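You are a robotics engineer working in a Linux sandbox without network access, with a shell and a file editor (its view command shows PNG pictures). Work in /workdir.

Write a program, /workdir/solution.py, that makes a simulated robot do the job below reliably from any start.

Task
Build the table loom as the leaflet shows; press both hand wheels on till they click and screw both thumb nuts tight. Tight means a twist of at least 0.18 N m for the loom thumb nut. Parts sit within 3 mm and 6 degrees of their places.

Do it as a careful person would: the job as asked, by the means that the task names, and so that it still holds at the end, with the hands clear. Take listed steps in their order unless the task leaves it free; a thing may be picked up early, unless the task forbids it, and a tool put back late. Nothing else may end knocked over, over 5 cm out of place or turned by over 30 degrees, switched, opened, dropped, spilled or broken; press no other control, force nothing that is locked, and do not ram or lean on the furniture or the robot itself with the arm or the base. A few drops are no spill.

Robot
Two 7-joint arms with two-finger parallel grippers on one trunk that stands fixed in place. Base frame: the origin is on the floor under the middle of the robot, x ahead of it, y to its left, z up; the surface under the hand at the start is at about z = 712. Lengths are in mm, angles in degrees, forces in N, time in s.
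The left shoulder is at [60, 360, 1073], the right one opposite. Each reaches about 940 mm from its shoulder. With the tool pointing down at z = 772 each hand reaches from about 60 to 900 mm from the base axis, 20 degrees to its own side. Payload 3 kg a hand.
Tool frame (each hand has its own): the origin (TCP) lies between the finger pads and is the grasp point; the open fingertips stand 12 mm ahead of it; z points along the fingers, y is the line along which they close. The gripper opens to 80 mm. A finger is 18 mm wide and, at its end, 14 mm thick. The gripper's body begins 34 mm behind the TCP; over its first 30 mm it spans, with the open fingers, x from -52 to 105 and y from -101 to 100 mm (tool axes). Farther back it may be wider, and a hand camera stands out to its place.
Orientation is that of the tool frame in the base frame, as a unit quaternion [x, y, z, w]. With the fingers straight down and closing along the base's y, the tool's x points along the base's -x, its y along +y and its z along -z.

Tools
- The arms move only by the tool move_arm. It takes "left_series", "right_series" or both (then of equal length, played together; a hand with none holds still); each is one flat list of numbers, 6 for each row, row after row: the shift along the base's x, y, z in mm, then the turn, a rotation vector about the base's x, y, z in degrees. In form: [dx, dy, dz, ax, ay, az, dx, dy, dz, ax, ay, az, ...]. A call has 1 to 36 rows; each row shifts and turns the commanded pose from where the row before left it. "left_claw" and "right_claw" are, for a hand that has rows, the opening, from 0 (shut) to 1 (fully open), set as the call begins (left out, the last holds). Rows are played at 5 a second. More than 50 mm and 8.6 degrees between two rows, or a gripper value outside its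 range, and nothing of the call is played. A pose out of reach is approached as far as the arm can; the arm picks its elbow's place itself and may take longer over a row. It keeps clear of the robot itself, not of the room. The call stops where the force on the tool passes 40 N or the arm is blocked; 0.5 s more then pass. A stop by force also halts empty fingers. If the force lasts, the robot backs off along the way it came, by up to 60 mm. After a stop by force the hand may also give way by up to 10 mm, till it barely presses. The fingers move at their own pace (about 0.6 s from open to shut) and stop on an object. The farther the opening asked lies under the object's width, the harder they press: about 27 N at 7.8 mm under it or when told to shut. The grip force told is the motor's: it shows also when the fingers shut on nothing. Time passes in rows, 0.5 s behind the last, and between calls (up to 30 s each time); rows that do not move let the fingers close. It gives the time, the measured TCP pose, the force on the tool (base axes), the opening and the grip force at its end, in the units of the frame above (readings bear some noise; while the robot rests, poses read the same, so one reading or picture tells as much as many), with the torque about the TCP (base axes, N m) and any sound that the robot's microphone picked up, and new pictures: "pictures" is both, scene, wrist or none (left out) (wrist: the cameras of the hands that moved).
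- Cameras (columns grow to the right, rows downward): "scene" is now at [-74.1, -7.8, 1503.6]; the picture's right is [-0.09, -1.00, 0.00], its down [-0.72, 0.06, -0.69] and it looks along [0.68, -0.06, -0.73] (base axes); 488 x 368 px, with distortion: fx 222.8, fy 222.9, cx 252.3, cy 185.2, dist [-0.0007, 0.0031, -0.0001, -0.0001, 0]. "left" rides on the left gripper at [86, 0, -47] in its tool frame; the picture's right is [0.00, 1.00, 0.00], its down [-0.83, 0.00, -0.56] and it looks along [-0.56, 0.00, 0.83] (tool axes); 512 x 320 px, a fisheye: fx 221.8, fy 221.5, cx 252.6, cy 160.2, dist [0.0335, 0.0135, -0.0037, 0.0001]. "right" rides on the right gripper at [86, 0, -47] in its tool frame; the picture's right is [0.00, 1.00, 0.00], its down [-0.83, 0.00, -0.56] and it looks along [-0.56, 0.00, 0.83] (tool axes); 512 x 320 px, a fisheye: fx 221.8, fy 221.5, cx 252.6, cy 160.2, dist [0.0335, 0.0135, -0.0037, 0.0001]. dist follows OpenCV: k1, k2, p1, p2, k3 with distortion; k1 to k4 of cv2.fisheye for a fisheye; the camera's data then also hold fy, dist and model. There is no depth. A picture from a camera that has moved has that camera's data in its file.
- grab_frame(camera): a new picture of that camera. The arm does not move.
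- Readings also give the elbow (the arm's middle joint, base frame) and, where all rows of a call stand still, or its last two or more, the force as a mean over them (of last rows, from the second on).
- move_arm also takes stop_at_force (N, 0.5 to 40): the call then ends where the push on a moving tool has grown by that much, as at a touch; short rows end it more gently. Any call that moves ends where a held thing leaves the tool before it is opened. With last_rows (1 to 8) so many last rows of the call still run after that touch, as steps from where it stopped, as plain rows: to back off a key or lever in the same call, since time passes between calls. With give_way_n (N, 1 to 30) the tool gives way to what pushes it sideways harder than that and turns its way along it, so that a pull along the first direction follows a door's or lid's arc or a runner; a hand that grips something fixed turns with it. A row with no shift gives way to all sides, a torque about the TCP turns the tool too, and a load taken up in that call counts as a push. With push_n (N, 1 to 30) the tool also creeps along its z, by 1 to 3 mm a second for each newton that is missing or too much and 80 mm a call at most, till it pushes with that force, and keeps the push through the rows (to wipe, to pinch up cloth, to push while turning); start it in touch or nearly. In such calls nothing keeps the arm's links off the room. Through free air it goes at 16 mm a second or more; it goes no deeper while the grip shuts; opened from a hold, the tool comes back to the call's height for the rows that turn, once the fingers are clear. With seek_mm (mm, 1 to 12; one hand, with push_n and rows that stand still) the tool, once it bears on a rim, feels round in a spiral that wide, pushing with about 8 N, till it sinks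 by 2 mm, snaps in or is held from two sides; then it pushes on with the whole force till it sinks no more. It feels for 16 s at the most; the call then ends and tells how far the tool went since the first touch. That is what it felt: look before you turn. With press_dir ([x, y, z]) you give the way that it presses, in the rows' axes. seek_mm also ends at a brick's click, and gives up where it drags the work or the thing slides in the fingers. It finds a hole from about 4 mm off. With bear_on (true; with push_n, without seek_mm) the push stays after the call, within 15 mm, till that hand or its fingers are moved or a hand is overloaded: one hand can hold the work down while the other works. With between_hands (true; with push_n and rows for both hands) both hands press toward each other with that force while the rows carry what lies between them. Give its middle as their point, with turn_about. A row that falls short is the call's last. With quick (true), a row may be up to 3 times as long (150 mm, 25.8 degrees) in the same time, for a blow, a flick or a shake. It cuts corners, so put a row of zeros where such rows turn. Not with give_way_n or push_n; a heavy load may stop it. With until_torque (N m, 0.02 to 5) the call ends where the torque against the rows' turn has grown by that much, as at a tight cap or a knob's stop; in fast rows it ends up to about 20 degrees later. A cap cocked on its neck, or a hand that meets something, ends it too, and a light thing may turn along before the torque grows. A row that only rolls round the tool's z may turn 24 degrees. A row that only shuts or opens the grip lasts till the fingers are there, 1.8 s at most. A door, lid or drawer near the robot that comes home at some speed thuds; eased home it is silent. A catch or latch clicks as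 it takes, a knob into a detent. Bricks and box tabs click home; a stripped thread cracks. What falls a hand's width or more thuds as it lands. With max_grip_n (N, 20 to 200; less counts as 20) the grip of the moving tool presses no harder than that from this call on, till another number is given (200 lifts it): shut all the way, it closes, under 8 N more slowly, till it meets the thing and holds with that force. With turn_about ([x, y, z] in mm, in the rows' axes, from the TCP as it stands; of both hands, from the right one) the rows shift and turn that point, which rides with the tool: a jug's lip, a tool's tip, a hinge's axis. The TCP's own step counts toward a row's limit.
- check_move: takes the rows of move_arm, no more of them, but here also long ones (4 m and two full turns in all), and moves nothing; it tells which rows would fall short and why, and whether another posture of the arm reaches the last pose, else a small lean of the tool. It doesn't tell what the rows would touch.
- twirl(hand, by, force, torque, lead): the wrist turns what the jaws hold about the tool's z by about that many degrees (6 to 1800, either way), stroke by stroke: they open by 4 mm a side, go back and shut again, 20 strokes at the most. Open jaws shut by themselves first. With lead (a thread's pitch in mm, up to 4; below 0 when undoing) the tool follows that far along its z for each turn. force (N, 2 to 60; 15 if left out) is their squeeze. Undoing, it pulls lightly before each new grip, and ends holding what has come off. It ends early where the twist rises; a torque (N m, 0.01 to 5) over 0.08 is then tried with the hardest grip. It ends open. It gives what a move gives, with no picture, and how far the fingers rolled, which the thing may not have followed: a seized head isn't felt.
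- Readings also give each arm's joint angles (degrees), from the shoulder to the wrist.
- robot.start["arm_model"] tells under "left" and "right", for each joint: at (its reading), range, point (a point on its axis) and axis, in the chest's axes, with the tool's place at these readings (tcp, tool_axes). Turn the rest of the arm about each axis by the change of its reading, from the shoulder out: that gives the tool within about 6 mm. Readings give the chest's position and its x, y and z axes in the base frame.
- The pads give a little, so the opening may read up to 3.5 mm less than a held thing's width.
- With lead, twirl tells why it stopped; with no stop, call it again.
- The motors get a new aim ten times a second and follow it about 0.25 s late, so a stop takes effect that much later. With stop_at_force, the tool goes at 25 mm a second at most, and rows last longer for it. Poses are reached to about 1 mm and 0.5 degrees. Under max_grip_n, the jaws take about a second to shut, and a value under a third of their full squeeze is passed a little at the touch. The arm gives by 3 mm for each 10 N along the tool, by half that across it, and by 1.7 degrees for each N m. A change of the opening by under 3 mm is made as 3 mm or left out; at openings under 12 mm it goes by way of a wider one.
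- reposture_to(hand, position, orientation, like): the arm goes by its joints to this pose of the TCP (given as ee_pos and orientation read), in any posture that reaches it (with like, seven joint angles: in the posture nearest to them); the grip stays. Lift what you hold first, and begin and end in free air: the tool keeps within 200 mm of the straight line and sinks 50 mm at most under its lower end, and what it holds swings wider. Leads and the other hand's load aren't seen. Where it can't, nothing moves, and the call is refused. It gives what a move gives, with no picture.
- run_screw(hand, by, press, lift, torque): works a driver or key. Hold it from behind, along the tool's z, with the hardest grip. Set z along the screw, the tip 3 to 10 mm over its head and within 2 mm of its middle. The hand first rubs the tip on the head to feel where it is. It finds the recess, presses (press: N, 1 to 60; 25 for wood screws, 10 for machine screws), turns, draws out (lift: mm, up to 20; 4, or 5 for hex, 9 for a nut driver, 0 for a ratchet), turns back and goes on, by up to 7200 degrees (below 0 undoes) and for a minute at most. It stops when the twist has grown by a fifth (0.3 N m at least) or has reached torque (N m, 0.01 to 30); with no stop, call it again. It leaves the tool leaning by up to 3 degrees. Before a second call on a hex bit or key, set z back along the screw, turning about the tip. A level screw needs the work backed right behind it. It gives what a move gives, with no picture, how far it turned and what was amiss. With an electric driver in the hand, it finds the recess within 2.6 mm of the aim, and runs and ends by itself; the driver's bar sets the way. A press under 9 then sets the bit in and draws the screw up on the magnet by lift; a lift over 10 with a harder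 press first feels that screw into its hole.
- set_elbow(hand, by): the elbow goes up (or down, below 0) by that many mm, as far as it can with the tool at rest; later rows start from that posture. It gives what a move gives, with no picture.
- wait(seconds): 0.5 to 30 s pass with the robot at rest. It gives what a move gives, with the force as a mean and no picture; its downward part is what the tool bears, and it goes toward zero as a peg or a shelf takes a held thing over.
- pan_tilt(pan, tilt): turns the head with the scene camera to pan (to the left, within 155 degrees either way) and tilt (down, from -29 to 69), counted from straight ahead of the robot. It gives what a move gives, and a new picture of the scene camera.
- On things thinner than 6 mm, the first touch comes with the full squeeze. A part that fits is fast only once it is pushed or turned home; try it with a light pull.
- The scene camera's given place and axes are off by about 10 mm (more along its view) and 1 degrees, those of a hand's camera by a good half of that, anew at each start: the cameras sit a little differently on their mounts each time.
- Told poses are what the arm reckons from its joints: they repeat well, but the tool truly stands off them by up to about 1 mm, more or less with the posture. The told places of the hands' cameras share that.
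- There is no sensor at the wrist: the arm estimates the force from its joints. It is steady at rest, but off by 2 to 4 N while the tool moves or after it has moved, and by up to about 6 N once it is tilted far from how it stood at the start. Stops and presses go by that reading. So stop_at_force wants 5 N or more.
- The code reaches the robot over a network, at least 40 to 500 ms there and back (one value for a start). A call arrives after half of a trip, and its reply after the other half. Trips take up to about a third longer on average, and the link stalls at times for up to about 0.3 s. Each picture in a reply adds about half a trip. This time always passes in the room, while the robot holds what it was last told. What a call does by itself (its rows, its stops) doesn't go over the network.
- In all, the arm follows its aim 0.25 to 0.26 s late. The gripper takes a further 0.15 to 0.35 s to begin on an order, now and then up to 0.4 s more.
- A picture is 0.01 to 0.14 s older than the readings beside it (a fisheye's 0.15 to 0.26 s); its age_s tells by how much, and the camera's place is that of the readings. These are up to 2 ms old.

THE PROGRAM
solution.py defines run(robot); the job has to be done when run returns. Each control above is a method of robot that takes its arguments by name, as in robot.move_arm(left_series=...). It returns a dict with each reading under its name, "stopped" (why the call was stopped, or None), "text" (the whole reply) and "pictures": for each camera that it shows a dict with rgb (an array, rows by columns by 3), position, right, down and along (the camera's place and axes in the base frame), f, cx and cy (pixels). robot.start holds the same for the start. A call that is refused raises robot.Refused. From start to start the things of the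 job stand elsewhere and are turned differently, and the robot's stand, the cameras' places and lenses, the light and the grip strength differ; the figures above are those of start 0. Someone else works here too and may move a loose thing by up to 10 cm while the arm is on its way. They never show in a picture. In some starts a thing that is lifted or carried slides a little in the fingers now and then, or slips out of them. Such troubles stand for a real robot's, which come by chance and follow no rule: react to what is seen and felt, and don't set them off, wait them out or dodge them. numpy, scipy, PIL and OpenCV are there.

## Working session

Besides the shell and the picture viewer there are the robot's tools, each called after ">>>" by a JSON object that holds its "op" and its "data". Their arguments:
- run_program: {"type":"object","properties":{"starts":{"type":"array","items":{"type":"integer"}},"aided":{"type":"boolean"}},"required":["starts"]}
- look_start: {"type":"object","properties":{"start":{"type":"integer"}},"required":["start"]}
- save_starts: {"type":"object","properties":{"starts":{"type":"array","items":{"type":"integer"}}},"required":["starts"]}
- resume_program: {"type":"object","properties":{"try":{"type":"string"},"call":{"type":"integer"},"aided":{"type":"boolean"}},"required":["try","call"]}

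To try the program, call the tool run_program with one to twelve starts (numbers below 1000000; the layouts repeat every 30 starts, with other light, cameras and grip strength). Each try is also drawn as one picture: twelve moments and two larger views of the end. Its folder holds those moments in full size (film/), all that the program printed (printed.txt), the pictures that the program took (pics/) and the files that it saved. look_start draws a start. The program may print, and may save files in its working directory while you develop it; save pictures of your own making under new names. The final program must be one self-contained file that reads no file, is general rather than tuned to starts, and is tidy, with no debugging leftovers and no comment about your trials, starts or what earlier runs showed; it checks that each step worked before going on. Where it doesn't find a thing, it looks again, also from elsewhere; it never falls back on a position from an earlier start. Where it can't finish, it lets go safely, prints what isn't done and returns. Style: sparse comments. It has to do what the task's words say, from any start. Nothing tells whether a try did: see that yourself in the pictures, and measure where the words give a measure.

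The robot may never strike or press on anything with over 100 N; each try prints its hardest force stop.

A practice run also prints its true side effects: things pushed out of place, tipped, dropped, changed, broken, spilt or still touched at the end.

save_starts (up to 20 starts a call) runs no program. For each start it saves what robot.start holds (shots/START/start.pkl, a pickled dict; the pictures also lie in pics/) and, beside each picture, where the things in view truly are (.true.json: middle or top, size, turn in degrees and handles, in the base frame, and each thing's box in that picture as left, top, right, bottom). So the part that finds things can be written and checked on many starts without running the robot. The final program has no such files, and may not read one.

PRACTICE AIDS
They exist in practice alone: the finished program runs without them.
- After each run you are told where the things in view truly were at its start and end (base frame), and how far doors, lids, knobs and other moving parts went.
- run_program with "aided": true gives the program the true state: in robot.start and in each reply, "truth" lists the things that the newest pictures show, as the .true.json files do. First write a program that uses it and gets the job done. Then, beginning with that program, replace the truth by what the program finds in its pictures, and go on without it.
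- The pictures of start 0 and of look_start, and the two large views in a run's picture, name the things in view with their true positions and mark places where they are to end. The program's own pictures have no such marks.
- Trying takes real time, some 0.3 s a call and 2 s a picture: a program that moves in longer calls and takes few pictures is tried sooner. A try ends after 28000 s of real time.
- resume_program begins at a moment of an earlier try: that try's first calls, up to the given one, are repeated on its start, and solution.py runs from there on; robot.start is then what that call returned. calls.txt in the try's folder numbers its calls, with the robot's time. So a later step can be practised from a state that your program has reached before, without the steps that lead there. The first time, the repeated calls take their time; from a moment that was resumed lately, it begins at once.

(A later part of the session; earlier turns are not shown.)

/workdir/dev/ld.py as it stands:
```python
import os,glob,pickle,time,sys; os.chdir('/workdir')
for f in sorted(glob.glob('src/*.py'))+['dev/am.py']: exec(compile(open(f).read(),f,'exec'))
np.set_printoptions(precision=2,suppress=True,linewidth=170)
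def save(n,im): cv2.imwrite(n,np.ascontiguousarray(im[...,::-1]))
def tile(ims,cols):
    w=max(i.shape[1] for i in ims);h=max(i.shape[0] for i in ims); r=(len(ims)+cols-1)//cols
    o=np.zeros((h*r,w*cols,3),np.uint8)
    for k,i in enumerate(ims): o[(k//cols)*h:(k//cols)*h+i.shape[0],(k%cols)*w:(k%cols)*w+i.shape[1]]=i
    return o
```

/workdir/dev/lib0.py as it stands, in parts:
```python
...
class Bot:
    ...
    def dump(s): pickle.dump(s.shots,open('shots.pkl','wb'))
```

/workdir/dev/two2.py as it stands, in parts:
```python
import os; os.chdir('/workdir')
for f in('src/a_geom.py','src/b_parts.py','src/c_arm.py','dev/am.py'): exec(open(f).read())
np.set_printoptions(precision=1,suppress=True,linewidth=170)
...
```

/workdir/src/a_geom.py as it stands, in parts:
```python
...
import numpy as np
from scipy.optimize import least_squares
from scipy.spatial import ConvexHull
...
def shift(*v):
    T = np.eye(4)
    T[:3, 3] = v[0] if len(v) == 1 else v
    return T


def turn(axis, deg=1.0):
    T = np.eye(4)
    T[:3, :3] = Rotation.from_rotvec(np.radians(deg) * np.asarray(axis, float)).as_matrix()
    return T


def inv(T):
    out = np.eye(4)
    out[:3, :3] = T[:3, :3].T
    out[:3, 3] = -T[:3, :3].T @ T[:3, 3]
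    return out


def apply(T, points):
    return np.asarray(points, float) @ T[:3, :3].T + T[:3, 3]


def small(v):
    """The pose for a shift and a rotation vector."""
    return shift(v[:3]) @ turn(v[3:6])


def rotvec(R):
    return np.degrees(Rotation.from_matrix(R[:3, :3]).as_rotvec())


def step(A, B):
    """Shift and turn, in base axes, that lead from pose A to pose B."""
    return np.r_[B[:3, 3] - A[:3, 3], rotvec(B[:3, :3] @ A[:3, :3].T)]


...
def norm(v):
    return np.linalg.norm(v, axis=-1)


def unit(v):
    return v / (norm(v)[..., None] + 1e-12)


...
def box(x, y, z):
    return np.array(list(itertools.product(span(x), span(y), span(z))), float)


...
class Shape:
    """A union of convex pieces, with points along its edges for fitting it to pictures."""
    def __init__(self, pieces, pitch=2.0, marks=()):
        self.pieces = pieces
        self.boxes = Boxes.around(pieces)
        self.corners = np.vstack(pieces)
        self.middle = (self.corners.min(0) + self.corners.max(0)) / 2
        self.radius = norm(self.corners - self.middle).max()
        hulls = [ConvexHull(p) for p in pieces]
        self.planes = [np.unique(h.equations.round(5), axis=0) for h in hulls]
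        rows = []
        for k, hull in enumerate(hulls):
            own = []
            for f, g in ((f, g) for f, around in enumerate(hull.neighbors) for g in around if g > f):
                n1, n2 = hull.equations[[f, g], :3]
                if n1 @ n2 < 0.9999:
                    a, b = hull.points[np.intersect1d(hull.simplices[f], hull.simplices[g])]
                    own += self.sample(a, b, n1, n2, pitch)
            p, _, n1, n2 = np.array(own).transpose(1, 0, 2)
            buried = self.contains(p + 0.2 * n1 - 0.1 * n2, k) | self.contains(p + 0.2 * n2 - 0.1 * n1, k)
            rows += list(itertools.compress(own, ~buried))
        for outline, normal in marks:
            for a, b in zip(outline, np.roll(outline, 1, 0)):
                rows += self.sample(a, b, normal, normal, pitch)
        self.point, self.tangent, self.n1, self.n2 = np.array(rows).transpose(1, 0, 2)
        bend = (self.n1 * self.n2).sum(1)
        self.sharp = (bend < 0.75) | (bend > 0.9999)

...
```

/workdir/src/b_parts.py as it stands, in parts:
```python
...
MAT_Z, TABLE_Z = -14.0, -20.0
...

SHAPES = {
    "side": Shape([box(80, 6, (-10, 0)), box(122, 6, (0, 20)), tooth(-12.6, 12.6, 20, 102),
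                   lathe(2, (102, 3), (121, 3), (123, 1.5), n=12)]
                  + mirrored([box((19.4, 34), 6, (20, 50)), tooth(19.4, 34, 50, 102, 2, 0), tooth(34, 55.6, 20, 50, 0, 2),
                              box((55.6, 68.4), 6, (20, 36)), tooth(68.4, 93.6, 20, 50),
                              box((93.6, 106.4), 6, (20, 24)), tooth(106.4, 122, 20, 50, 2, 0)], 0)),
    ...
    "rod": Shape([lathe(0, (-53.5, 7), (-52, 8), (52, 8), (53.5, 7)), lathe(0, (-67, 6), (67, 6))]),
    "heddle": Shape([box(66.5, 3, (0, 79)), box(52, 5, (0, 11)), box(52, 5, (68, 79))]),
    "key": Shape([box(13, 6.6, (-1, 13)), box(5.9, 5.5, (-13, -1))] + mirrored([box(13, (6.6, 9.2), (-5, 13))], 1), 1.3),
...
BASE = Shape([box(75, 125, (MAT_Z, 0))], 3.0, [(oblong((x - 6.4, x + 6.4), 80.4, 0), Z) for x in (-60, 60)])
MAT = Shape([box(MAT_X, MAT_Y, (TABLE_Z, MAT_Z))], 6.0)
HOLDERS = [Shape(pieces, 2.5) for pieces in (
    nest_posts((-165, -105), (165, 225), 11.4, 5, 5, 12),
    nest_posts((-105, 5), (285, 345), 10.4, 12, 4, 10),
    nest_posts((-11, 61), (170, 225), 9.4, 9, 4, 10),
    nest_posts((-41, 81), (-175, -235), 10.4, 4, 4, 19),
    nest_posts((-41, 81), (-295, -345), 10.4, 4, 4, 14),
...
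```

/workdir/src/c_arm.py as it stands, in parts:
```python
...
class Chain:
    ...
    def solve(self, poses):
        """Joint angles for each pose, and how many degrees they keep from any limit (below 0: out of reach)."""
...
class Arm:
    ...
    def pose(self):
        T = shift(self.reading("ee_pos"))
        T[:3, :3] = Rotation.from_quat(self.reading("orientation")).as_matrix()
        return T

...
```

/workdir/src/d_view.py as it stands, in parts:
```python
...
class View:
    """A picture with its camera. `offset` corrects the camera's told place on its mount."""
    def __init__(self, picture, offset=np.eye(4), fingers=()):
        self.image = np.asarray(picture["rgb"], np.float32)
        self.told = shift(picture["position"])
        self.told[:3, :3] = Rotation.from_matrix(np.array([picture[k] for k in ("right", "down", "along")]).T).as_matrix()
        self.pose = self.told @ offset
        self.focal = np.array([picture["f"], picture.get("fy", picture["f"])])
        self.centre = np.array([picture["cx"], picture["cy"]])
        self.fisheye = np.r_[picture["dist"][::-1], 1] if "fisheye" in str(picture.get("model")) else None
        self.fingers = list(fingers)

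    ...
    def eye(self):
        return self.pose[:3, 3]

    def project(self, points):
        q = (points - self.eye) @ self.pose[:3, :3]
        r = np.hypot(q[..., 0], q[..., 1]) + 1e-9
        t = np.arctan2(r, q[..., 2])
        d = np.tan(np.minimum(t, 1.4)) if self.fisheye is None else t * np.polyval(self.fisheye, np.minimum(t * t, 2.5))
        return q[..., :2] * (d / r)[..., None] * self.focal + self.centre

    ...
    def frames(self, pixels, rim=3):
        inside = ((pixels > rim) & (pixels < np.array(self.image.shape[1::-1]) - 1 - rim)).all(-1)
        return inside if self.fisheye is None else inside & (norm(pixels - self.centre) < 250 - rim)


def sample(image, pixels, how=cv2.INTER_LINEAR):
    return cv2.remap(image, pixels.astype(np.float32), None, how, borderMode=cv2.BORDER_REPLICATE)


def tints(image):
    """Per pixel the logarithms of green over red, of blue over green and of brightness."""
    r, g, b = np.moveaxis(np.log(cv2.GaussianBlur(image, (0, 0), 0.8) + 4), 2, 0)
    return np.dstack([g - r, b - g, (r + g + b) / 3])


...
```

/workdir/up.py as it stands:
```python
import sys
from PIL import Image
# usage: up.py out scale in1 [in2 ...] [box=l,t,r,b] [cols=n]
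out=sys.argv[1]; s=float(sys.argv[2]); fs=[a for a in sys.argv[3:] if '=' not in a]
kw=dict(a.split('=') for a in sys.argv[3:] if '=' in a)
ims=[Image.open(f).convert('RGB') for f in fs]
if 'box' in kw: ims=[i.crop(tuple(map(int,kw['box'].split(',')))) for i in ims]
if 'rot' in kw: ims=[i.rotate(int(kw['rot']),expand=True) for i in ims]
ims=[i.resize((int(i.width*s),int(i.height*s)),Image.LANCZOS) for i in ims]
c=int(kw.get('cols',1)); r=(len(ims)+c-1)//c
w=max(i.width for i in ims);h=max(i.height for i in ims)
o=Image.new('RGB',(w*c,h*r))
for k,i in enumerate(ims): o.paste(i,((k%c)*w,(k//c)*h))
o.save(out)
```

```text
s [628.9 227.8 886.2] F [-0.9 -1.7  0.6] M [0.15, -0.15, 0.3] w 80.0 0.0 t 8.2 []
s [602.2  80.7 899.5] F [-0.4 -1.3  2.9] M [-0.18, 0.08, 0.44] w 80.0 0.2 t 13.6 []
s [747.5  76.5 901.5] F [-0.1  0.1  0.6] M [-0.05, -0.04, 0.32] w 80.0 0.0 t 16.6 []
s [645.4 -20.2 881.8] F [ 1.  -0.2  0.5] M [-0.04, 0.06, 0.14] w 80.0 0.1 t 18.5 []
s [684.4 -33.2 893.6] F [-2.7 -3.1  1.1] M [0.24, -0.14, 0.54] w 80.0 0.1 t 21.3 []
s [737.4 -70.7 882.2] F [-1.4  0.1  1.6] M [-0.04, -0.21, 0.2] w 80.0 0.0 t 24.7 []
s [617.4  17.4 899.5] F [0.8 0.1 0.6] M [-0.16, -0.16, 0.27] w 80.0 0.0 t 27.4 []
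s [ 675.3 -448.8  907.9] F [ 0.5 -2.7 -0.1] M [0.17, -0.05, -0.13] w 80.0 0.0 t 34.4 []
s [ 628.5 -447.3  887.3] F [ 1.2 -2.6  1.5] M [0.44, 0.09, 0.12] w 80.0 0.1 t 38.2 []
s [ 601.  -299.9  900.1] F [ 3.7 -3.9 -1.2] M [0.47, 0.17, -0.22] w 80.0 0.1 t 43.6 []
s [ 746.5 -295.5  902.2] F [-1.4 -2.9  1.3] M [0.25, -0.36, -0.13] w 80.0 0.0 t 46.6 []
s [ 645.1 -198.7  881.9] F [ 1.1 -2.5  0.6] M [0.34, 0.09, -0.26] w 80.0 0.0 t 48.6 []
s [ 683.6 -186.   894.5] F [ 0.6 -2.5 -0.6] M [0.26, -0.22, 0.06] w 80.0 0.0 t 51.3 []
s [ 737.4 -148.6  882.8] F [ 0.4 -2.1  0.4] M [0.14, -0.23, -0.27] w 80.0 0.0 t 54.7 []
s [ 617.  -237.1  899.9] F [ 0.1 -1.   0.3] M [0.18, -0.15, -0.15] w 80.0 0.0 t 57.5 []

start 20: the program ran to its end; ended at 64 s after 35 calls; force stops 0; side effects: none; picture: runs/014_start20/film.png
truly, at the start (base frame, mm): loom side middle [665.0, 235.0, 784.0], turned 0.0 degrees; loom side middle [665.0, 175.0, 784.0], turned 0.0 degrees; loom beam middle [727.0, -285.0, 731.0], turned -90.0 degrees; loom rod middle [735.0, -406.0, 726.0], turned -90.0 degrees; blue heddle middle [740.0, 115.0, 757.0], turned -90.0 degrees; loom beam middle [727.0, -345.0, 731.0], turned -90.0 degrees; loom rod middle [735.0, -456.0, 726.0], turned -90.0 degrees; yellow heddle middle [740.0, 60.0, 757.0], turned -90.0 degrees; bearing key middle [594.0, -127.0, 731.0], turned 71.0 degrees; bearing key middle [585.0, 101.0, 731.0], turned -15.0 degrees; bearing key middle [571.0, 18.0, 731.0], turned 1.0 degrees; bearing key middle [656.0, 291.0, 725.0], turned -106.0 degrees; loom top bar middle [543.0, -80.0, 731.0], turned 0.0 degrees; loom shuttle middle [571.0, -193.0, 726.0], turned 101.0 degrees; loom hand wheel middle [580.0, -284.0, 738.0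], turned -90.0 degrees; loom thumb nut middle [526.0, -299.0, 724.0], turned -47.0 degrees
truly, at the end (base frame, mm): loom side middle [665.0, 235.0, 784.0], turned 0.0 degrees; loom side middle [665.0, 175.0, 784.0], turned 0.0 degrees; loom beam middle [727.0, -285.0, 731.0], turned -90.0 degrees; loom rod middle [735.0, -406.0, 726.0], turned -90.0 degrees; blue heddle middle [740.0, 115.0, 757.0], turned -90.0 degrees; loom beam middle [727.0, -345.0, 731.0], turned -90.0 degrees; loom rod middle [735.0, -456.0, 726.0], turned -90.0 degrees; yellow heddle middle [740.0, 60.0, 757.0], turned -90.0 degrees; bearing key middle [594.0, -127.0, 731.0], turned 71.0 degrees; bearing key middle [585.0, 101.0, 731.0], turned -15.0 degrees; bearing key middle [571.0, 18.0, 731.0], turned 1.0 degrees; bearing key middle [656.0, 291.0, 725.0], turned -106.0 degrees; loom top bar middle [543.0, -80.0, 731.0], turned 0.0 degrees; loom shuttle middle [571.0, -193.0, 726.0], turned 101.0 degrees; loom hand wheel middle [580.0, -284.0, 738.0], turned -90.0 degrees; loom thumb nut middle [526.0, -299.0, 724.0], turned -47.0 degrees
s [674.8 223.7 907.1] F [1.3 0.7 0. ] M [-0.16, 0.39, -0.08] w 80.1 0.1 t 4.2 []
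s [628.5 221.7 886.8] F [ 0.8 -0.6 -0.4] M [-0.02, 0.42, 0.01] w 80.1 0.1 t 8.1 []
s [601.6  73.8 898.8] F [ 0.6  0.3 -0.4] M [-0.06, 0.17, -0.07] w 80.1 0.0 t 13.6 []
s [747.3  70.  901.3] F [ 0.9  0.6 -0.9] M [-0.17, 0.27, 0.04] w 80.1 0.0 t 16.7 []
s [644.9 -26.9 881.5] F [0.1 0.  0.5] M [-0.08, 0.17, -0.13] w 80.1 0.0 t 18.8 []
s [684.1 -39.6 893.5] F [ 0.  -1.1  0.1] M [0.02, 0.32, -0.07] w 80.1 0.1 t 21.8 []
s [719.9 -66.5 882. ] F [ 0.4 -1.5 -0.1] M [0.09, 0.38, -0.26] w 80.1 0.1 t 25.3 []
s [617.3   9.7 898.6] F [ 0.9 -1.4  0.4] M [0.18, 0.2, -0.1] w 80.1 0.0 t 28.2 []
s [ 674.8 -454.9  907.7] F [ 0.5 -3.2 -3.2] M [0.32, 0.09, -0.08] w 80.1 0.0 t 35.6 []
s [ 628.3 -453.5  886.8] F [ 0.3 -0.2 -1.3] M [0.25, 0.39, 0.07] w 80.1 0.2 t 39.5 []
s [ 601.8 -305.9  899.8] F [ 0.2 -1.1 -3.1] M [-0.08, -0.31, 0.01] w 80.1 0.2 t 45.0 []
s [ 747.  -301.4  902.4] F [ 0.6  0.4 -1.4] M [-0.44, 0.15, 0.05] w 80.1 0.1 t 48.1 []
s [ 644.8 -204.9  881.7] F [ 2.7 -1.9  0.1] M [0.3, 0.44, -0.06] w 80.1 0.1 t 50.2 []
s [ 684.3 -192.6  893.9] F [-0.6  0.  -2.2] M [-0.05, 0.0, 0.14] w 80.1 0.1 t 53.1 []
s [ 736.5 -154.6  882.4] F [ 0.7 -1.8 -3.1] M [0.09, 0.11, 0.13] w 80.1 0.0 t 56.6 []
s [ 616.9 -242.8  899. ] F [ 1.4 -0.6 -1.9] M [0.11, 0.11, 0.17] w 80.1 0.1 t 59.5 []

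start 25: the program ran to its end; ended at 68 s after 35 calls; force stops 0; side effects: none; picture: runs/014_start25/film.png
truly, at the start (base frame, mm): loom side middle [665.0, 235.0, 784.0], turned 0.0 degrees; loom side middle [665.0, 175.0, 784.0], turned 0.0 degrees; loom beam middle [727.0, -285.0, 731.0], turned -90.0 degrees; loom rod middle [735.0, -405.0, 726.0], turned -90.0 degrees; blue heddle middle [740.0, 115.0, 757.0], turned -90.0 degrees; loom beam middle [727.0, -345.0, 731.0], turned -90.0 degrees; loom rod middle [735.0, -455.0, 726.0], turned -90.0 degrees; yellow heddle middle [740.0, 60.0, 757.0], turned -90.0 degrees; bearing key middle [593.0, 121.0, 731.0], turned -46.0 degrees; bearing key middle [610.0, -49.0, 731.0], turned 137.0 degrees; bearing key middle [604.0, -132.0, 731.0], turned -62.0 degrees; bearing key middle [637.0, 304.0, 725.0], turned 30.0 degrees; loom top bar middle [543.0, -80.0, 731.0], turned 0.0 degrees; loom shuttle middle [502.0, 90.0, 724.0], turned -177.0 degrees; loom hand wheel middle [580.0, -284.0, 738.0], turned -90.0 degrees; loom thumb nut middle [500.0, -392.0, 719.0], turned 33.0 degrees
truly, at the end (base frame, mm): loom side middle [665.0, 235.0, 784.0], turned 0.0 degrees; loom side middle [665.0, 175.0, 784.0], turned 0.0 degrees; loom beam middle [727.0, -285.0, 731.0], turned -90.0 degrees; loom rod middle [735.0, -405.0, 726.0], turned -90.0 degrees; blue heddle middle [740.0, 115.0, 757.0], turned -90.0 degrees; loom beam middle [727.0, -345.0, 731.0], turned -90.0 degrees; loom rod middle [735.0, -455.0, 726.0], turned -90.0 degrees; yellow heddle middle [740.0, 60.0, 757.0], turned -90.0 degrees; bearing key middle [593.0, 121.0, 731.0], turned -46.0 degrees; bearing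 key middle [610.0, -49.0, 731.0], turned 137.0 degrees; bearing key middle [604.0, -132.0, 731.0], turned -62.0 degrees; bearing key middle [637.0, 304.0, 725.0], turned 30.0 degrees; loom top bar middle [543.0, -80.0, 731.0], turned 0.0 degrees; loom shuttle middle [502.0, 90.0, 724.0], turned -177.0 degrees; loom hand wheel middle [580.0, -284.0, 738.0], turned -90.0 degrees; loom thumb nut middle [500.0, -392.0, 719.0], turned 33.0 degrees
s [675.5 230.  907.8] F [ 1.  -0.3 -0.8] M [0.16, 0.13, -0.11] w 80.0 0.0 t 5.1 []
s [629.1 227.7 887.1] F [ 0.9  2.1 -2. ] M [-0.32, 0.04, -0.04] w 80.0 0.0 t 9.1 []
s [601.6  80.3 900. ] F [ 1.1  1.6 -0.2] M [-0.19, 0.14, 0.01] w 80.0 0.1 t 14.7 []
s [747.4  76.8 902.5] F [0.5 2.4 1.2] M [-0.21, 0.07, 0.09] w 80.0 0.2 t 17.9 []
s [645.5 -20.  882. ] F [ 0.4  0.2 -0.9] M [0.04, 0.08, -0.13] w 80.0 0.0 t 20.1 []
s [684.4 -33.5 894.3] F [ 0.4  1.5 -1.5] M [-0.34, -0.03, 0.08] w 80.0 0.0 t 23.1 []
s [737.6 -70.2 882.8] F [ 1.5  0.5 -0.9] M [-0.09, 0.08, -0.1] w 80.0 0.1 t 26.8 []
s [617.2  17.6 899.6] F [ 0.4  0.9 -1.2] M [-0.02, 0.0, -0.03] w 80.0 0.1 t 29.8 []
s [ 674.9 -450.3  908.1] F [-1.4  0.8  2.2] M [0.13, -0.11, 0.17] w 80.0 0.1 t 37.9 []
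s [ 628.1 -447.2  887.6] F [-1.2  0.5  2.9] M [0.08, 0.05, 0.29] w 80.0 0.0 t 42.6 []
s [ 601.  -299.7  900.1] F [-0.7  1.9  1.1] M [-0.16, -0.03, 0.01] w 80.0 0.1 t 48.3 []
s [ 746.9 -294.8  903.2] F [ 0.1 -0.9  1. ] M [0.16, 0.09, 0.06] w 80.0 0.0 t 51.5 []
s [ 644.7 -198.4  881.7] F [ 0.  -1.3  2.8] M [0.2, -0.07, 0.03] w 80.0 0.1 t 53.8 []
s [ 683.8 -185.3  894.6] F [-0.9  0.5  0.8] M [0.11, -0.01, -0.05] w 80.0 0.1 t 56.8 []
s [ 736.7 -148.9  883.2] F [0.1 0.6 2.4] M [-0.03, 0.28, 0.06] w 80.0 0.0 t 60.4 []
s [ 616.8 -236.8  900.1] F [-0.8  0.4  2.3] M [0.14, 0.07, 0.05] w 80.0 0.1 t 63.4 []
```

```bash
cd /workdir; ls -la --time-style=full-iso runs/*/printed.txt | tail -12; cat runs/018*/printed.txt | cut -c1-200
```

```text
-rw-r--r-- 1 agent agent  1365 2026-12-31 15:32:24.340263132 +0000 runs/014_start0/printed.txt
-rw-r--r-- 1 agent agent  1372 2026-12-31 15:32:25.177199948 +0000 runs/014_start1/printed.txt
-rw-r--r-- 1 agent agent  1362 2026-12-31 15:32:07.055952104 +0000 runs/014_start13/printed.txt
-rw-r--r-- 1 agent agent  1365 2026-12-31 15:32:11.842703376 +0000 runs/014_start15/printed.txt
-rw-r--r-- 1 agent agent  1367 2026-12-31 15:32:07.520413736 +0000 runs/014_start18/printed.txt
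-rw-r--r-- 1 agent agent  1361 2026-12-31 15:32:38.791239738 +0000 runs/014_start2/printed.txt
-rw-r--r-- 1 agent agent  1357 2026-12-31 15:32:10.539810825 +0000 runs/014_start20/printed.txt
-rw-r--r-- 1 agent agent  1360 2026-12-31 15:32:41.681294459 +0000 runs/014_start25/printed.txt
-rw-r--r-- 1 agent agent  1359 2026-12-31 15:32:40.727427629 +0000 runs/014_start3/printed.txt
-rw-r--r-- 1 agent agent  1371 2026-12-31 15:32:23.682984923 +0000 runs/014_start4/printed.txt
-rw-r--r-- 1 agent agent  1362 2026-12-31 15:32:22.550314238 +0000 runs/014_start5/printed.txt
-rw-r--r-- 1 agent agent  1361 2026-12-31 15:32:38.027272843 +0000 runs/014_start9/printed.txtcat: 'runs/018*/printed.txt': No such file or directory
```

```bash
cd /workdir; python3 up.py tmp/a.png 1 $(ls runs/014_start20/pics/*.png | tail -16) cols=4 rot=180
```

```text
(no output)
```

View /workdir/tmp/a.png

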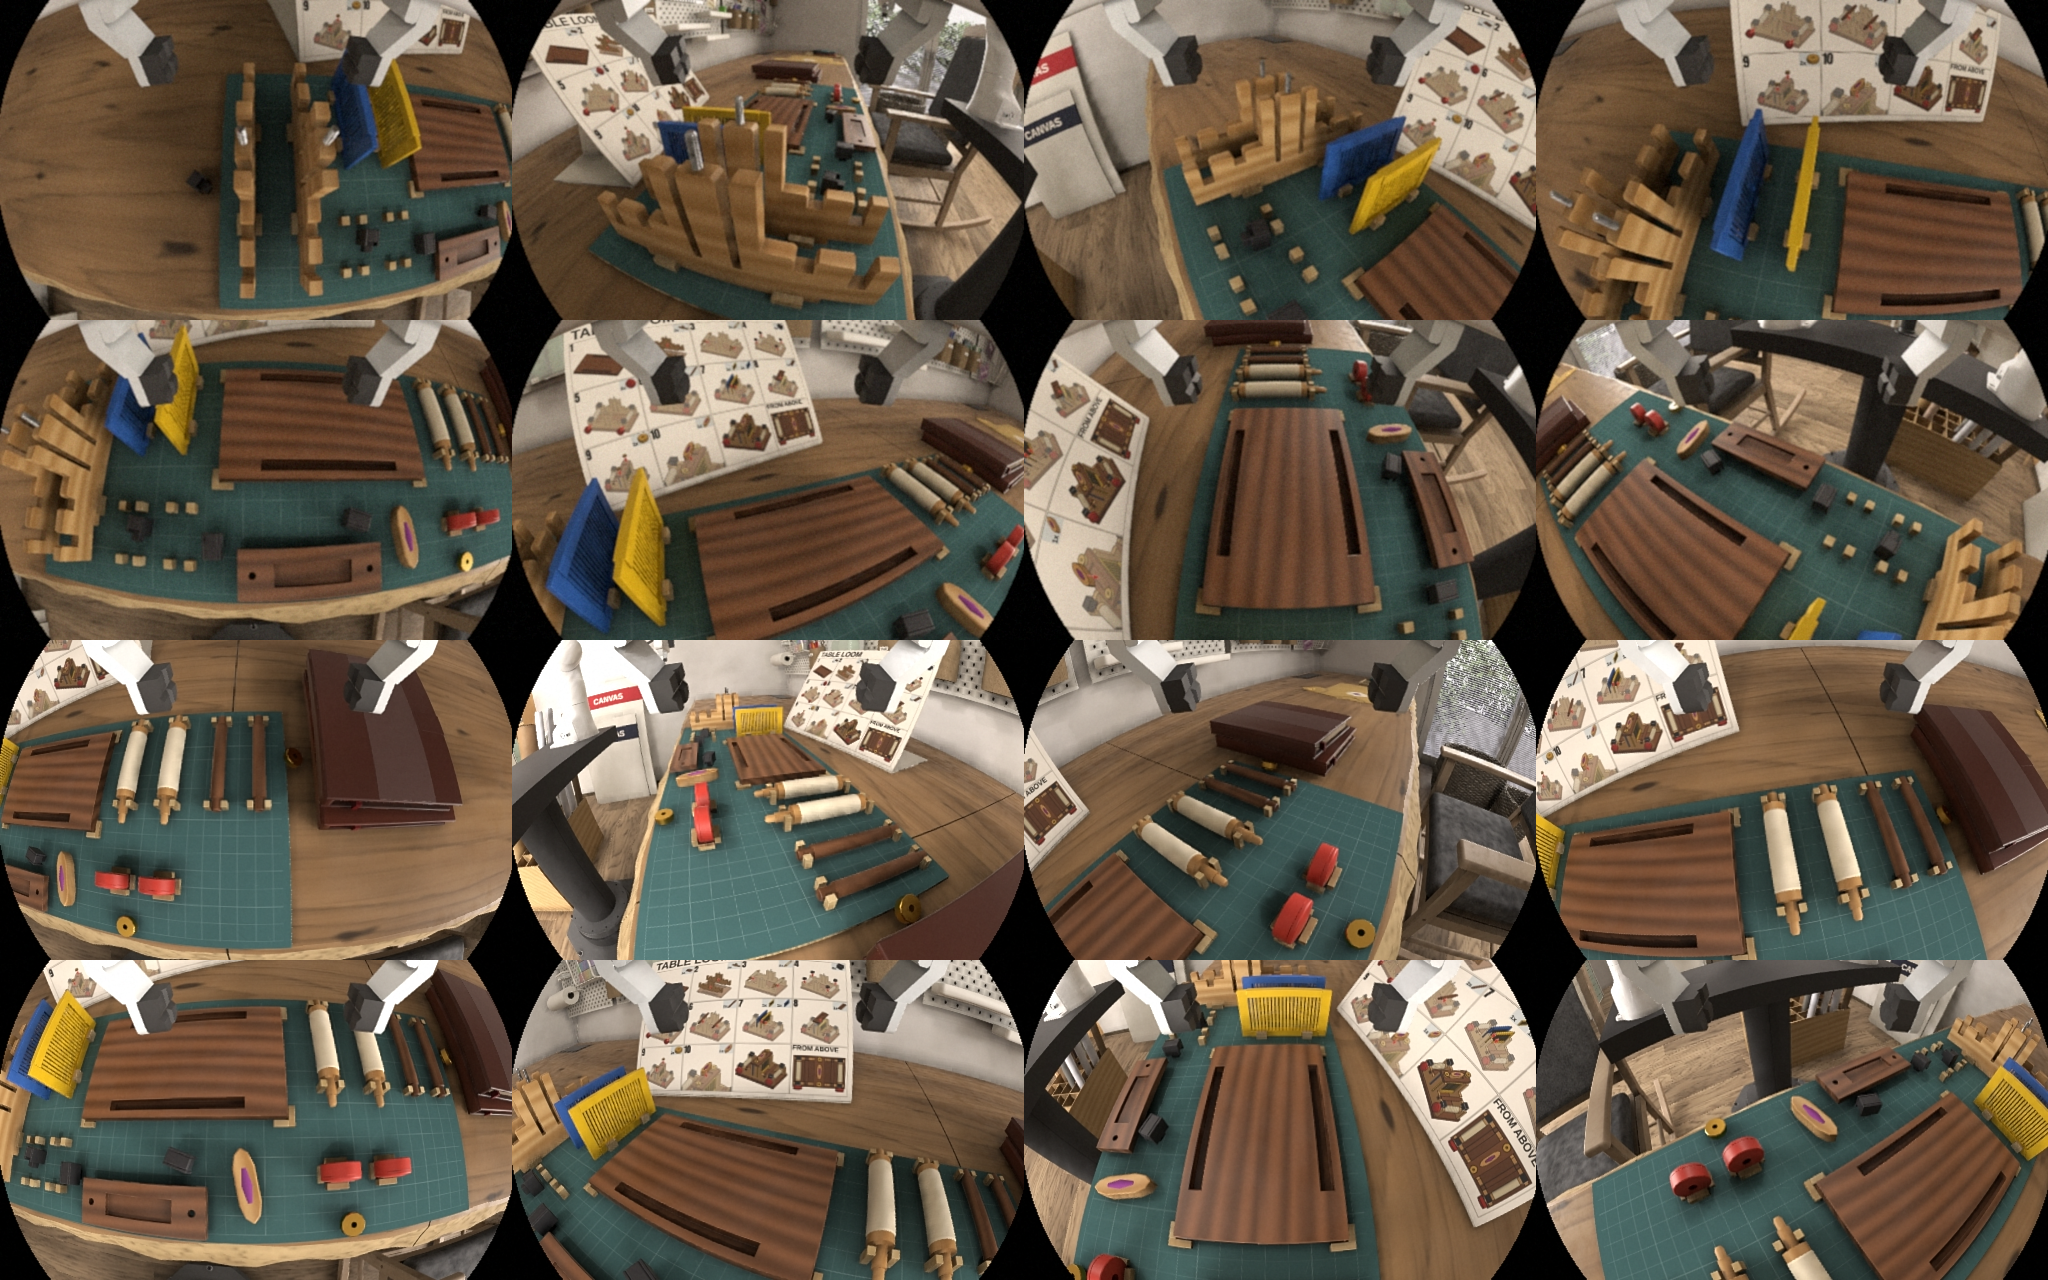

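```bash
cd /workdir; python3 - <<'E'
s=open('src/a_geom.py').read()
s=s.replace("        self.pieces = pieces\n","        self.pieces, self.pitch = pieces, pitch\n")
s=s.rstrip()+'''


class Thing:
    def __init__(self, kind, pose, shape=None):
        self.kind, self.pose, self.shape = kind, pose, shape or SHAPES[kind]
        self.seat = None

    @property
    def middle(self):
        return apply(self.pose, self.shape.middle)

    @property
    def boxes(self):
        return self.shape.boxes.at(self.pose)

    def at(self, pose):
        return Thing(self.kind, pose, self.shape)

    def hides(self, eye, points, grow):
        back = inv(self.pose)
        return self.shape.hides(apply(back, eye), apply(back, points), grow)

'''
open('src/a_geom.py','w').write(s)
s=open('src/b_parts.py').read()
s+='''FINGER = Shape([box(9, (0, 14), (-6, 12)),
                np.vstack([box(9, (4, 14), (-6,)), box(10.5, (15, 26), (-24,))]), box(10.5, (0, 26), (-40, -24))], 9)

NESTS = ([("side", shift(-50, y, -4)) for y in (345, 285)]
         + [("beam", shift(20, y, -1)) for y in (-175, -235)]
         + [("wheel", shift(-135, y, 6)) for y in (-174.5, -234.5)]
         + [("rod", shift(20, y, -6)) for y in (-295, -345)]
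         + [("yellow heddle", shift(25, 170, MAT_Z)), ("blue heddle", shift(25, 225, MAT_Z)),
            ("bar", shift(-172, 30, -1) @ turn(Z, 90))])
'''
s=s.replace('''    "heddle": Shape([box(66.5, 3, (0, 79)), box(52, 5, (0, 11)), box(52, 5, (68, 79))]),''','''    "blue heddle": HEDDLE,
    "yellow heddle": HEDDLE,''').replace("SHAPES = {","HEDDLE = Shape([box(66.5, 3, (0, 79)), box(52, 4.7, (0, 11)), box(52, 4.7, (68, 79))])\nSHAPES = {")
open('src/b_parts.py','w').write(s)
s=open('src/d_view.py').read()
s=s.replace('np.asarray(picture["rgb"], np.float32)','np.array(picture["rgb"], np.uint8)').replace("cv2.GaussianBlur(image, (0, 0), 0.8) + 4","cv2.GaussianBlur(image.astype(np.float32), (0, 0), 0.8) + 4")
open('src/d_view.py','w').write(s)
E
cat > src/e_fit.py <<'E'

# ---------------------------------------------------------------- fitting shapes to pictures

def fingers(pose, width):
    return [Thing("finger", pose @ turn(Z, a) @ shift(0, width / 2, 0), FINGER) for a in (0, 180)]


def likeness(kind, colours):
    r, g, b = np.moveaxis(np.log(colours + 4), -1, 0)
    green = np.clip(np.minimum(g - r - 0.05, 2 * g - r - b) / 0.2, 0, 1)
    return green if kind == "mat" else 1 - green


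class Edges:
    """The points on the edges of some things that show in a view."""

    def __init__(self, view, things, others, most=900):
        rows = []
        for k, thing in enumerate(things):
            s = thing.shape
            sight = unit(apply(inv(thing.pose), view.eye) - s.point)
            a, b = (sight * s.n1).sum(1), (sight * s.n2).sum(1)
            i = np.nonzero((a * b < 0) | (s.sharp & (np.minimum(a, b) > 0.12)))[0]
            R = thing.pose[:3, :3].T
            rows.append(np.c_[apply(thing.pose, s.point[i]), s.tangent[i] @ R * s.pitch, (s.n1 + s.n2)[i] @ R,
                              (a * b)[i] < 0, np.full(len(i), k)])
        rows = np.vstack(rows)
        pixel = view.project(rows[:, :3])
        length = norm(view.project(rows[:, :3] + rows[:, 3:6]) - pixel) * view.frames(pixel)
        spacing = max(2.0, length.sum() / most)
        rows = rows[np.diff(np.cumsum(np.r_[0, length]) // spacing) > 0]
        for group, grow in ((things, -0.15), (others, -0.15), (view.fingers, 1.5)):
            for thing in group:
                rows = rows[~thing.hides(view.eye, rows[:, :3], grow)]
        self.view, self.kinds, self.owner = view, [t.kind for t in things], rows[:, 10].astype(int)
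        self.point = rows[:, :3]
        sight = unit(self.point - view.eye)
        out = unit(np.cross(sight, rows[:, 3:6]))
        out *= np.sign((out * rows[:, 6:9]).sum(1))[:, None]
        self.rim = rows[:, 9] > 0
        for k, thing in enumerate(things):
            i = self.rim & (self.owner == k)
            self.rim[i] = ~thing.hides(view.eye, (self.point + out + 2 * thing.shape.radius * sight)[i], 0)
        self.pixel = view.project(self.point)
        slopes = np.stack([view.project(self.point + 0.1 * e) - self.pixel for e in np.eye(3)], 2) * 10
        self.along = unit((slopes @ rows[:, 3:6, None])[..., 0])
        across = self.along[:, ::-1] * (1, -1)
        self.across = across * np.where((across * (slopes @ out[..., None])[..., 0]).sum(1) < 0, -1, 1)[:, None]
        self.rate = (self.across[:, None] @ slopes)[:, 0]

    def jacobian(self, frame):
        """How far each point goes outward in the picture for a small move in the given frame."""
        rate = self.rate @ frame[:3, :3]
        return np.c_[rate, np.radians(np.cross(apply(inv(frame), self.point), rate))]

    def profiles(self, offsets):
        """At each offset outward of each point: how strong an edge is there, and how much the own colour ends."""
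        if not len(self.point):
            return np.zeros((2, 0, len(offsets)))
        pace = offsets[1] - offsets[0]
        pixels = self.pixel[:, None] + offsets[:, None] * self.across[:, None]
        image = self.view.image.astype(np.float32)
        colours = np.mean([sample(image, pixels + t * self.along[:, None], cv2.INTER_CUBIC) for t in (-1.1, 0, 1.1)], 0)
        colours = np.maximum(colours, 0)
        strength = norm(gaussian_filter1d(np.log(colours + 18), 0.7 / pace, axis=1, order=1, mode="nearest")) / pace
        colours = gaussian_filter1d(colours, 0.5 / pace, axis=1)
        own = np.zeros(strength.shape)
        for k in np.unique(self.owner):
            own[self.owner == k] = likeness(self.kinds[k], colours[self.owner == k])
        ends = -gaussian_filter1d(own, 1.8 / pace, axis=1, order=1, mode="nearest") * 2.5 * 1.8 / pace
        return strength, ends * self.rim[:, None]


DICE = np.random.default_rng(0).standard_normal((1500, 6))
DICE[0] = 0
FAINT = 0.09


def rough_move(edges, frame, spread, tries):
    """The move within the spread that lays the edges best onto the pictures, and its score."""
    J = np.vstack([e.jacobian(frame) for e in edges]) * spread
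    reach = int(np.clip(2.5 * np.percentile(norm(J), 90) + 4, 6, 40))
    strength, ends = np.concatenate([e.profiles(np.arange(-reach, reach + 1.0)) for e in edges], 1)
    merit = gaussian_filter1d(strength ** 2 / (strength ** 2 + FAINT ** 2), 0.7, axis=1) * 0.5 + ends
    merit[:, [0, -1]] = 0
    best, rows = np.zeros(6), np.arange(len(J))[:, None]
    for scale, count in ((1.1, tries), (0.45, tries // 3), (0.2, tries // 4), (0.08, tries // 4)):
        moves = best + scale * DICE[:count] * (np.array(spread) > 0)
        score = merit[rows, np.clip(J @ moves.T + reach + 0.5, 0, 2 * reach).astype(int)].mean(0)
        score -= 0.003 * (moves ** 2).sum(1)
        best = moves[score.argmax()]
    return best * spread, score.max()


class Fit:
    """Moves things as one body, by about `spread` in the axes of `frame`, so that their edges match the views."""

    def __init__(self, views, things, others, frame, spread, tries=400, rounds=(3.0, 2.0, 1.5)):
        spread = np.array(spread, float)
        self.step, self.support, self.count, self.information = np.zeros(6), 0.0, 0, np.zeros((6, 6))
        self.frame, self.score = frame, 0.0
        for reach in (None,) * (tries > 0) + rounds:
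            edges = [Edges(view, [t.at(self.move @ t.pose) for t in things], others) for view in views]
            self.count = sum(len(e.point) for e in edges)
            if self.count < 12:
                self.support = self.score = 0.0
                return
            if reach is None:
                self.step, self.score = rough_move(edges, frame, spread, tries)
            else:
                self.refine(edges, spread, reach)

    @property
    def move(self):
        return self.frame @ small(self.step) @ inv(self.frame)

    def refine(self, edges, spread, reach):
        offsets = np.arange(-7, 7.1, 0.5)
        J = np.vstack([e.jacobian(self.frame @ shift(self.step[:3])) for e in edges])
        strength, ends = np.concatenate([e.profiles(offsets) for e in edges], 1)
        a, b, c = strength[:, :-2], strength[:, 1:-1], strength[:, 2:]
        place = offsets[1:-1] + 0.25 * (c - a) / np.maximum(2 * b - a - c, 1e-9)
        merit = (b > a) * (b >= c) * b ** 2 / (b ** 2 + FAINT ** 2) * np.maximum(0.5 + ends[:, 1:-1], 0.1)
        prior, change = 1 / (spread ** 2 + 1e-8), np.zeros(6)
        for width in np.linspace(reach / 2, reach / 3, 4):
            miss = np.clip(place - (J @ change)[:, None], -9, 9)
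            pull = merit * np.exp(-0.5 * (miss / width) ** 2)
            self.information = (J.T * pull.sum(1)) @ J
            change += np.linalg.solve(self.information + np.diag(prior),
                                      J.T @ (pull * miss).sum(1) - prior * (self.step + change))
        self.step = self.step + change
        self.support = float((merit * np.exp(-0.5 * (miss / 0.8) ** 2)).max(1).mean())


def calibrate(views, things, kit):
    """The camera's offset on its mount and the kit's frame, from views of things that lie in that frame."""
    offset = np.eye(4)
    slack = np.diag(np.square([0.5, 0.5, 0.5, 0.1, 0.1, 0.1]))
    for spread, tries in (((11, 11, 8, 0.6, 0.6, 1.2), 1500), ((3, 3, 3, 0.4, 0.4, 0.4), 400), ((2, 2, 2, 1, 1, 1), 0)):
        seen = []
        for view in views:
            view.pose = view.told @ offset
            fit = Fit([view], [t.at(kit @ t.pose) for t in things], [], shift(view.eye), spread, tries)
            doubt = np.linalg.inv(fit.information + 1e-4 * np.eye(6)) * 4 + slack
            seen.append((view.told, inv(kit) @ inv(fit.move) @ view.pose, np.linalg.cholesky(np.linalg.inv(doubt)).T,
                         fit.support))

        def misses(v):
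            return np.concatenate([weight @ step(told @ offset @ small(v[:6]), kit @ small(v[6:]) @ camera)
                                   for told, camera, weight, _ in seen]
                                  + [rotvec(kit @ small(v[6:]))[:2] / 0.1, v / 15])

        found = least_squares(misses, np.zeros(12), loss="soft_l1").x
        found = least_squares(misses, found, loss="cauchy", f_scale=2).x
        global DBG; DBG = (norm(misses(found)[:-14].reshape(-1, 6)), [s[3] for s in seen])
        offset, kit = offset @ small(found[:6]), kit @ small(found[6:])
    for view in views:
        view.pose = view.told @ offset
    return offset, kit, np.median([s[3] for s in seen])
E
sed -i 's/^from scipy.optimize import least_squares/from scipy.ndimage import gaussian_filter1d\nfrom scipy.optimize import least_squares/' src/a_geom.py
cat >> dev/ld.py <<'E'
def spose(s):
    st=s['state']; n=s['cam']; T=shift(st[n+'_ee_pos']); T[:3,:3]=Rotation.from_quat(st[n+'_orientation']).as_matrix(); return T
def mkview(s,offset=np.eye(4)): return View(s,offset,fingers(spose(s),s['state'][s['cam']+'_width']))
def draw(v,things,others=(),sc=2,gamma=.75,most=4000):
    im=cv2.resize((255*(v.image/255.)**gamma).astype(np.uint8),None,fx=sc,fy=sc,interpolation=cv2.INTER_CUBIC)
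    if things:
        e=Edges(v,things,others,most)
        for u,r in zip((e.pixel+.5)*sc,e.rim):
            if sc>3: cv2.circle(im,(int(u[0]),int(u[1])),1,(0,255,0) if r else (255,0,255),-1)
            else: im[int(u[1]),int(u[0])]=(0,255,0) if r else (255,0,255)
    return im
def crop(v,things,others=(),sc=4,r=45,c=None):
    im=draw(v,things,others,sc); u=(v.project(things[0].middle if c is None else c)+.5)*sc
    return cv2.getRectSubPix(im,(2*r*sc,2*r*sc),(round(float(u[0]))-.5,round(float(u[1]))-.5))[::-1,::-1]
E
cat > dev/t5.py <<'E'
exec(open('/workdir/dev/ld.py').read())
I=np.eye(4)
TH=[Thing('mat',I,MAT),Thing('base',I,BASE)]+[Thing('holder',I,h) for h in HOLDERS]+[Thing(k,T) for k,T in NESTS]
out={}
for d in sorted(glob.glob('runs/014_*')):
    S=pickle.load(open(d+'/shots.pkl','rb')); K=S[0]['K']
    for h in('left','right'):
        V=[mkview(s) for s in S if s['cam']==h]; t=time.time()
        off,kit,sup=calibrate(V,TH,K); out[d,h]=(off,kit)
        print(d[9:],h,step(I,off),step(I,kit),round(sup,2),round(time.time()-t,1),DBG[0].round(1))
pickle.dump(out,open('dev/cal14.pkl','wb'))
E
python3 dev/t5.py
```

```text
start0 left [-1.17 -6.07 12.52 -0.02 -0.09 -0.37] [ 715.19 -111.03  733.74   -0.13   -0.04   -0.05] 0.46 2.3 [1.  0.8 1.3 1.1 1.  1.  1.4 2.1]
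start0 right [ 3.27 -2.89 -0.28 -0.05  0.25  0.39] [ 714.19 -110.12  733.69    0.01    0.      0.09] 0.59 2.1 [0.8 1.4 1.5 1.2 1.  1.3 1.1 0.8]
start1 left [ 6.39 -2.22  1.91 -0.25  0.37  0.32] [ 714.4  -110.23  732.98   -0.08    0.01    0.03] 0.52 2.3 [1.2 0.8 1.  0.7 1.  1.2 0.5 1.1]
start1 right [-0.28 -2.61 -2.75 -0.23  0.05 -0.12] [ 714.11 -109.94  733.01    0.02    0.04    0.07] 0.59 2.1 [0.7 1.  0.8 1.1 1.1 1.2 0.7 0.8]
start13 left [ 5.58  3.09 -6.89 -0.53 -0.06 -1.01] [ 715.19 -210.17  732.8     0.02    0.04    0.  ] 0.6 2.4 [0.5 1.  0.6 0.6 0.7 1.2 1.1 0.6]
start13 right [-1.68 -1.59 -9.57 -0.57 -0.18 -0.08] [ 715.31 -211.12  734.14    0.06    0.02    0.06] 0.57 2.2 [1.  1.4 1.6 1.  1.1 1.4 1.5 0.8]
start15 left [-7.43 -3.79 -4.98  0.34  0.09 -0.5 ] [ 714.4  -109.31  732.34    0.01    0.04   -0.01] 0.54 2.3 [1.3 0.8 1.  0.8 1.1 0.9 0.6 0.9]
start15 right [-0.06  0.86 -7.05 -0.4   0.05 -0.49] [ 715.37 -109.57  733.14    0.1     0.03    0.06] 0.56 2.1 [0.6 1.1 0.6 0.6 1.1 1.1 1.4 0.6]
start18 left [ 0.67  2.75 -8.4  -0.92 -0.7  -0.19] [ 715.11 -109.14  733.42   -0.02    0.01   -0.02] 0.47 2.3 [1.3 1.2 1.2 1.  0.9 1.7 1.3 0.8]
start18 right [ 2.    8.16 -5.64  0.48 -0.1   0.24] [ 715.2  -110.85  733.36    0.08    0.1     0.01] 0.61 2.0 [1.  1.1 0.9 0.8 0.9 1.2 1.3 0.5]
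start2 left [ 2.88  0.03 -1.54 -0.48 -0.52 -0.53] [ 714.76 -110.16  733.42   -0.05   -0.01   -0.01] 0.56 2.2 [1.1 0.9 0.9 0.9 0.5 1.1 0.6 1.1]
start2 right [-2.99  3.79 -7.28  0.08  0.17  0.03] [ 713.57 -109.5   732.86    0.04    0.17    0.12] 0.64 2.2 [1.1 1.5 1.5 0.9 1.  1.3 1.7 1.4]
start20 left [ 1.55 -0.76  0.89  0.28 -0.21  0.18] [ 715.51 -109.55  733.62   -0.04   -0.02    0.03] 0.48 2.3 [0.6 0.8 1.  1.1 0.9 1.1 1.3 0.9]
start20 right [ 2.34 -5.83  4.97  0.03 -0.41  0.44] [ 713.64 -109.68  732.9     0.07    0.11    0.14] 0.59 2.2 [1.1 1.  0.8 1.2 0.9 0.9 0.9 0.6]
start25 left [ 5.5   4.18  0.36 -0.25  0.05  0.29] [ 713.8  -110.33  732.64   -0.03    0.04   -0.06] 0.6 2.2 [1.  0.4 0.8 1.  0.7 1.4 0.5 0.3]
start25 right [ 2.74  0.48 -5.66  0.48 -0.03  0.33] [ 714.05 -109.56  732.74    0.08    0.1     0.06] 0.65 2.2 [1.3 1.4 1.1 0.8 1.  1.  1.4 0.7]
start3 left [ 1.92 -0.45 -8.87 -0.25 -0.43 -0.1 ] [ 713.53 -111.38  733.46   -0.09   -0.02   -0.1 ] 0.52 2.3 [1.2 0.6 1.  1.2 0.9 1.2 1.8 0.9]
start3 right [ 4.89 -0.14  1.73  0.42 -0.07 -0.16] [ 714.17 -110.06  733.79    0.04    0.07    0.14] 0.62 2.1 [0.9 1.4 0.9 1.  1.1 1.  1.  0.8]
start4 left [ 5.47 -2.69 -3.06 -0.31 -0.02 -0.65] [ 714.83 -210.61  733.53   -0.08    0.      0.03] 0.49 2.4 [1.4 0.6 1.6 1.  0.4 1.5 2.3 1.6]
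start4 right [ 0.64 -3.7   2.34 -0.09 -0.35  0.32] [ 714.48 -210.1   733.33    0.11    0.03    0.14] 0.52 2.2 [0.6 0.8 1.  1.2 0.9 1.7 1.2 0.6]
start5 left [-2.04  0.9  -8.1   0.73 -0.27 -0.47] [ 715.55 -110.34  732.97   -0.06   -0.01   -0.06] 0.54 2.3 [1.2 0.6 0.9 0.7 0.8 1.6 1.5 0.7]
start5 right [ 0.41 -1.31  6.92  0.2  -0.29 -0.1 ] [ 715.19 -111.15  733.69    0.1     0.      0.03] 0.49 2.1 [1.  1.8 0.7 0.9 1.7 1.5 1.6 0.9]
start9 left [-0.69  1.47  2.38 -0.99  0.07  0.35] [ 715.83 -110.99  733.94   -0.06   -0.05   -0.  ] 0.54 2.3 [1.1 0.6 1.  0.7 1.  1.4 1.2 1.4]
start9 right [ 6.38 -1.43 -2.12 -0.14  0.15 -0.51] [ 713.64 -109.99  733.66    0.01    0.04    0.17] 0.64 2.2 [1.  1.4 1.1 1.1 4.5 1.1 0.6 0.8]
```

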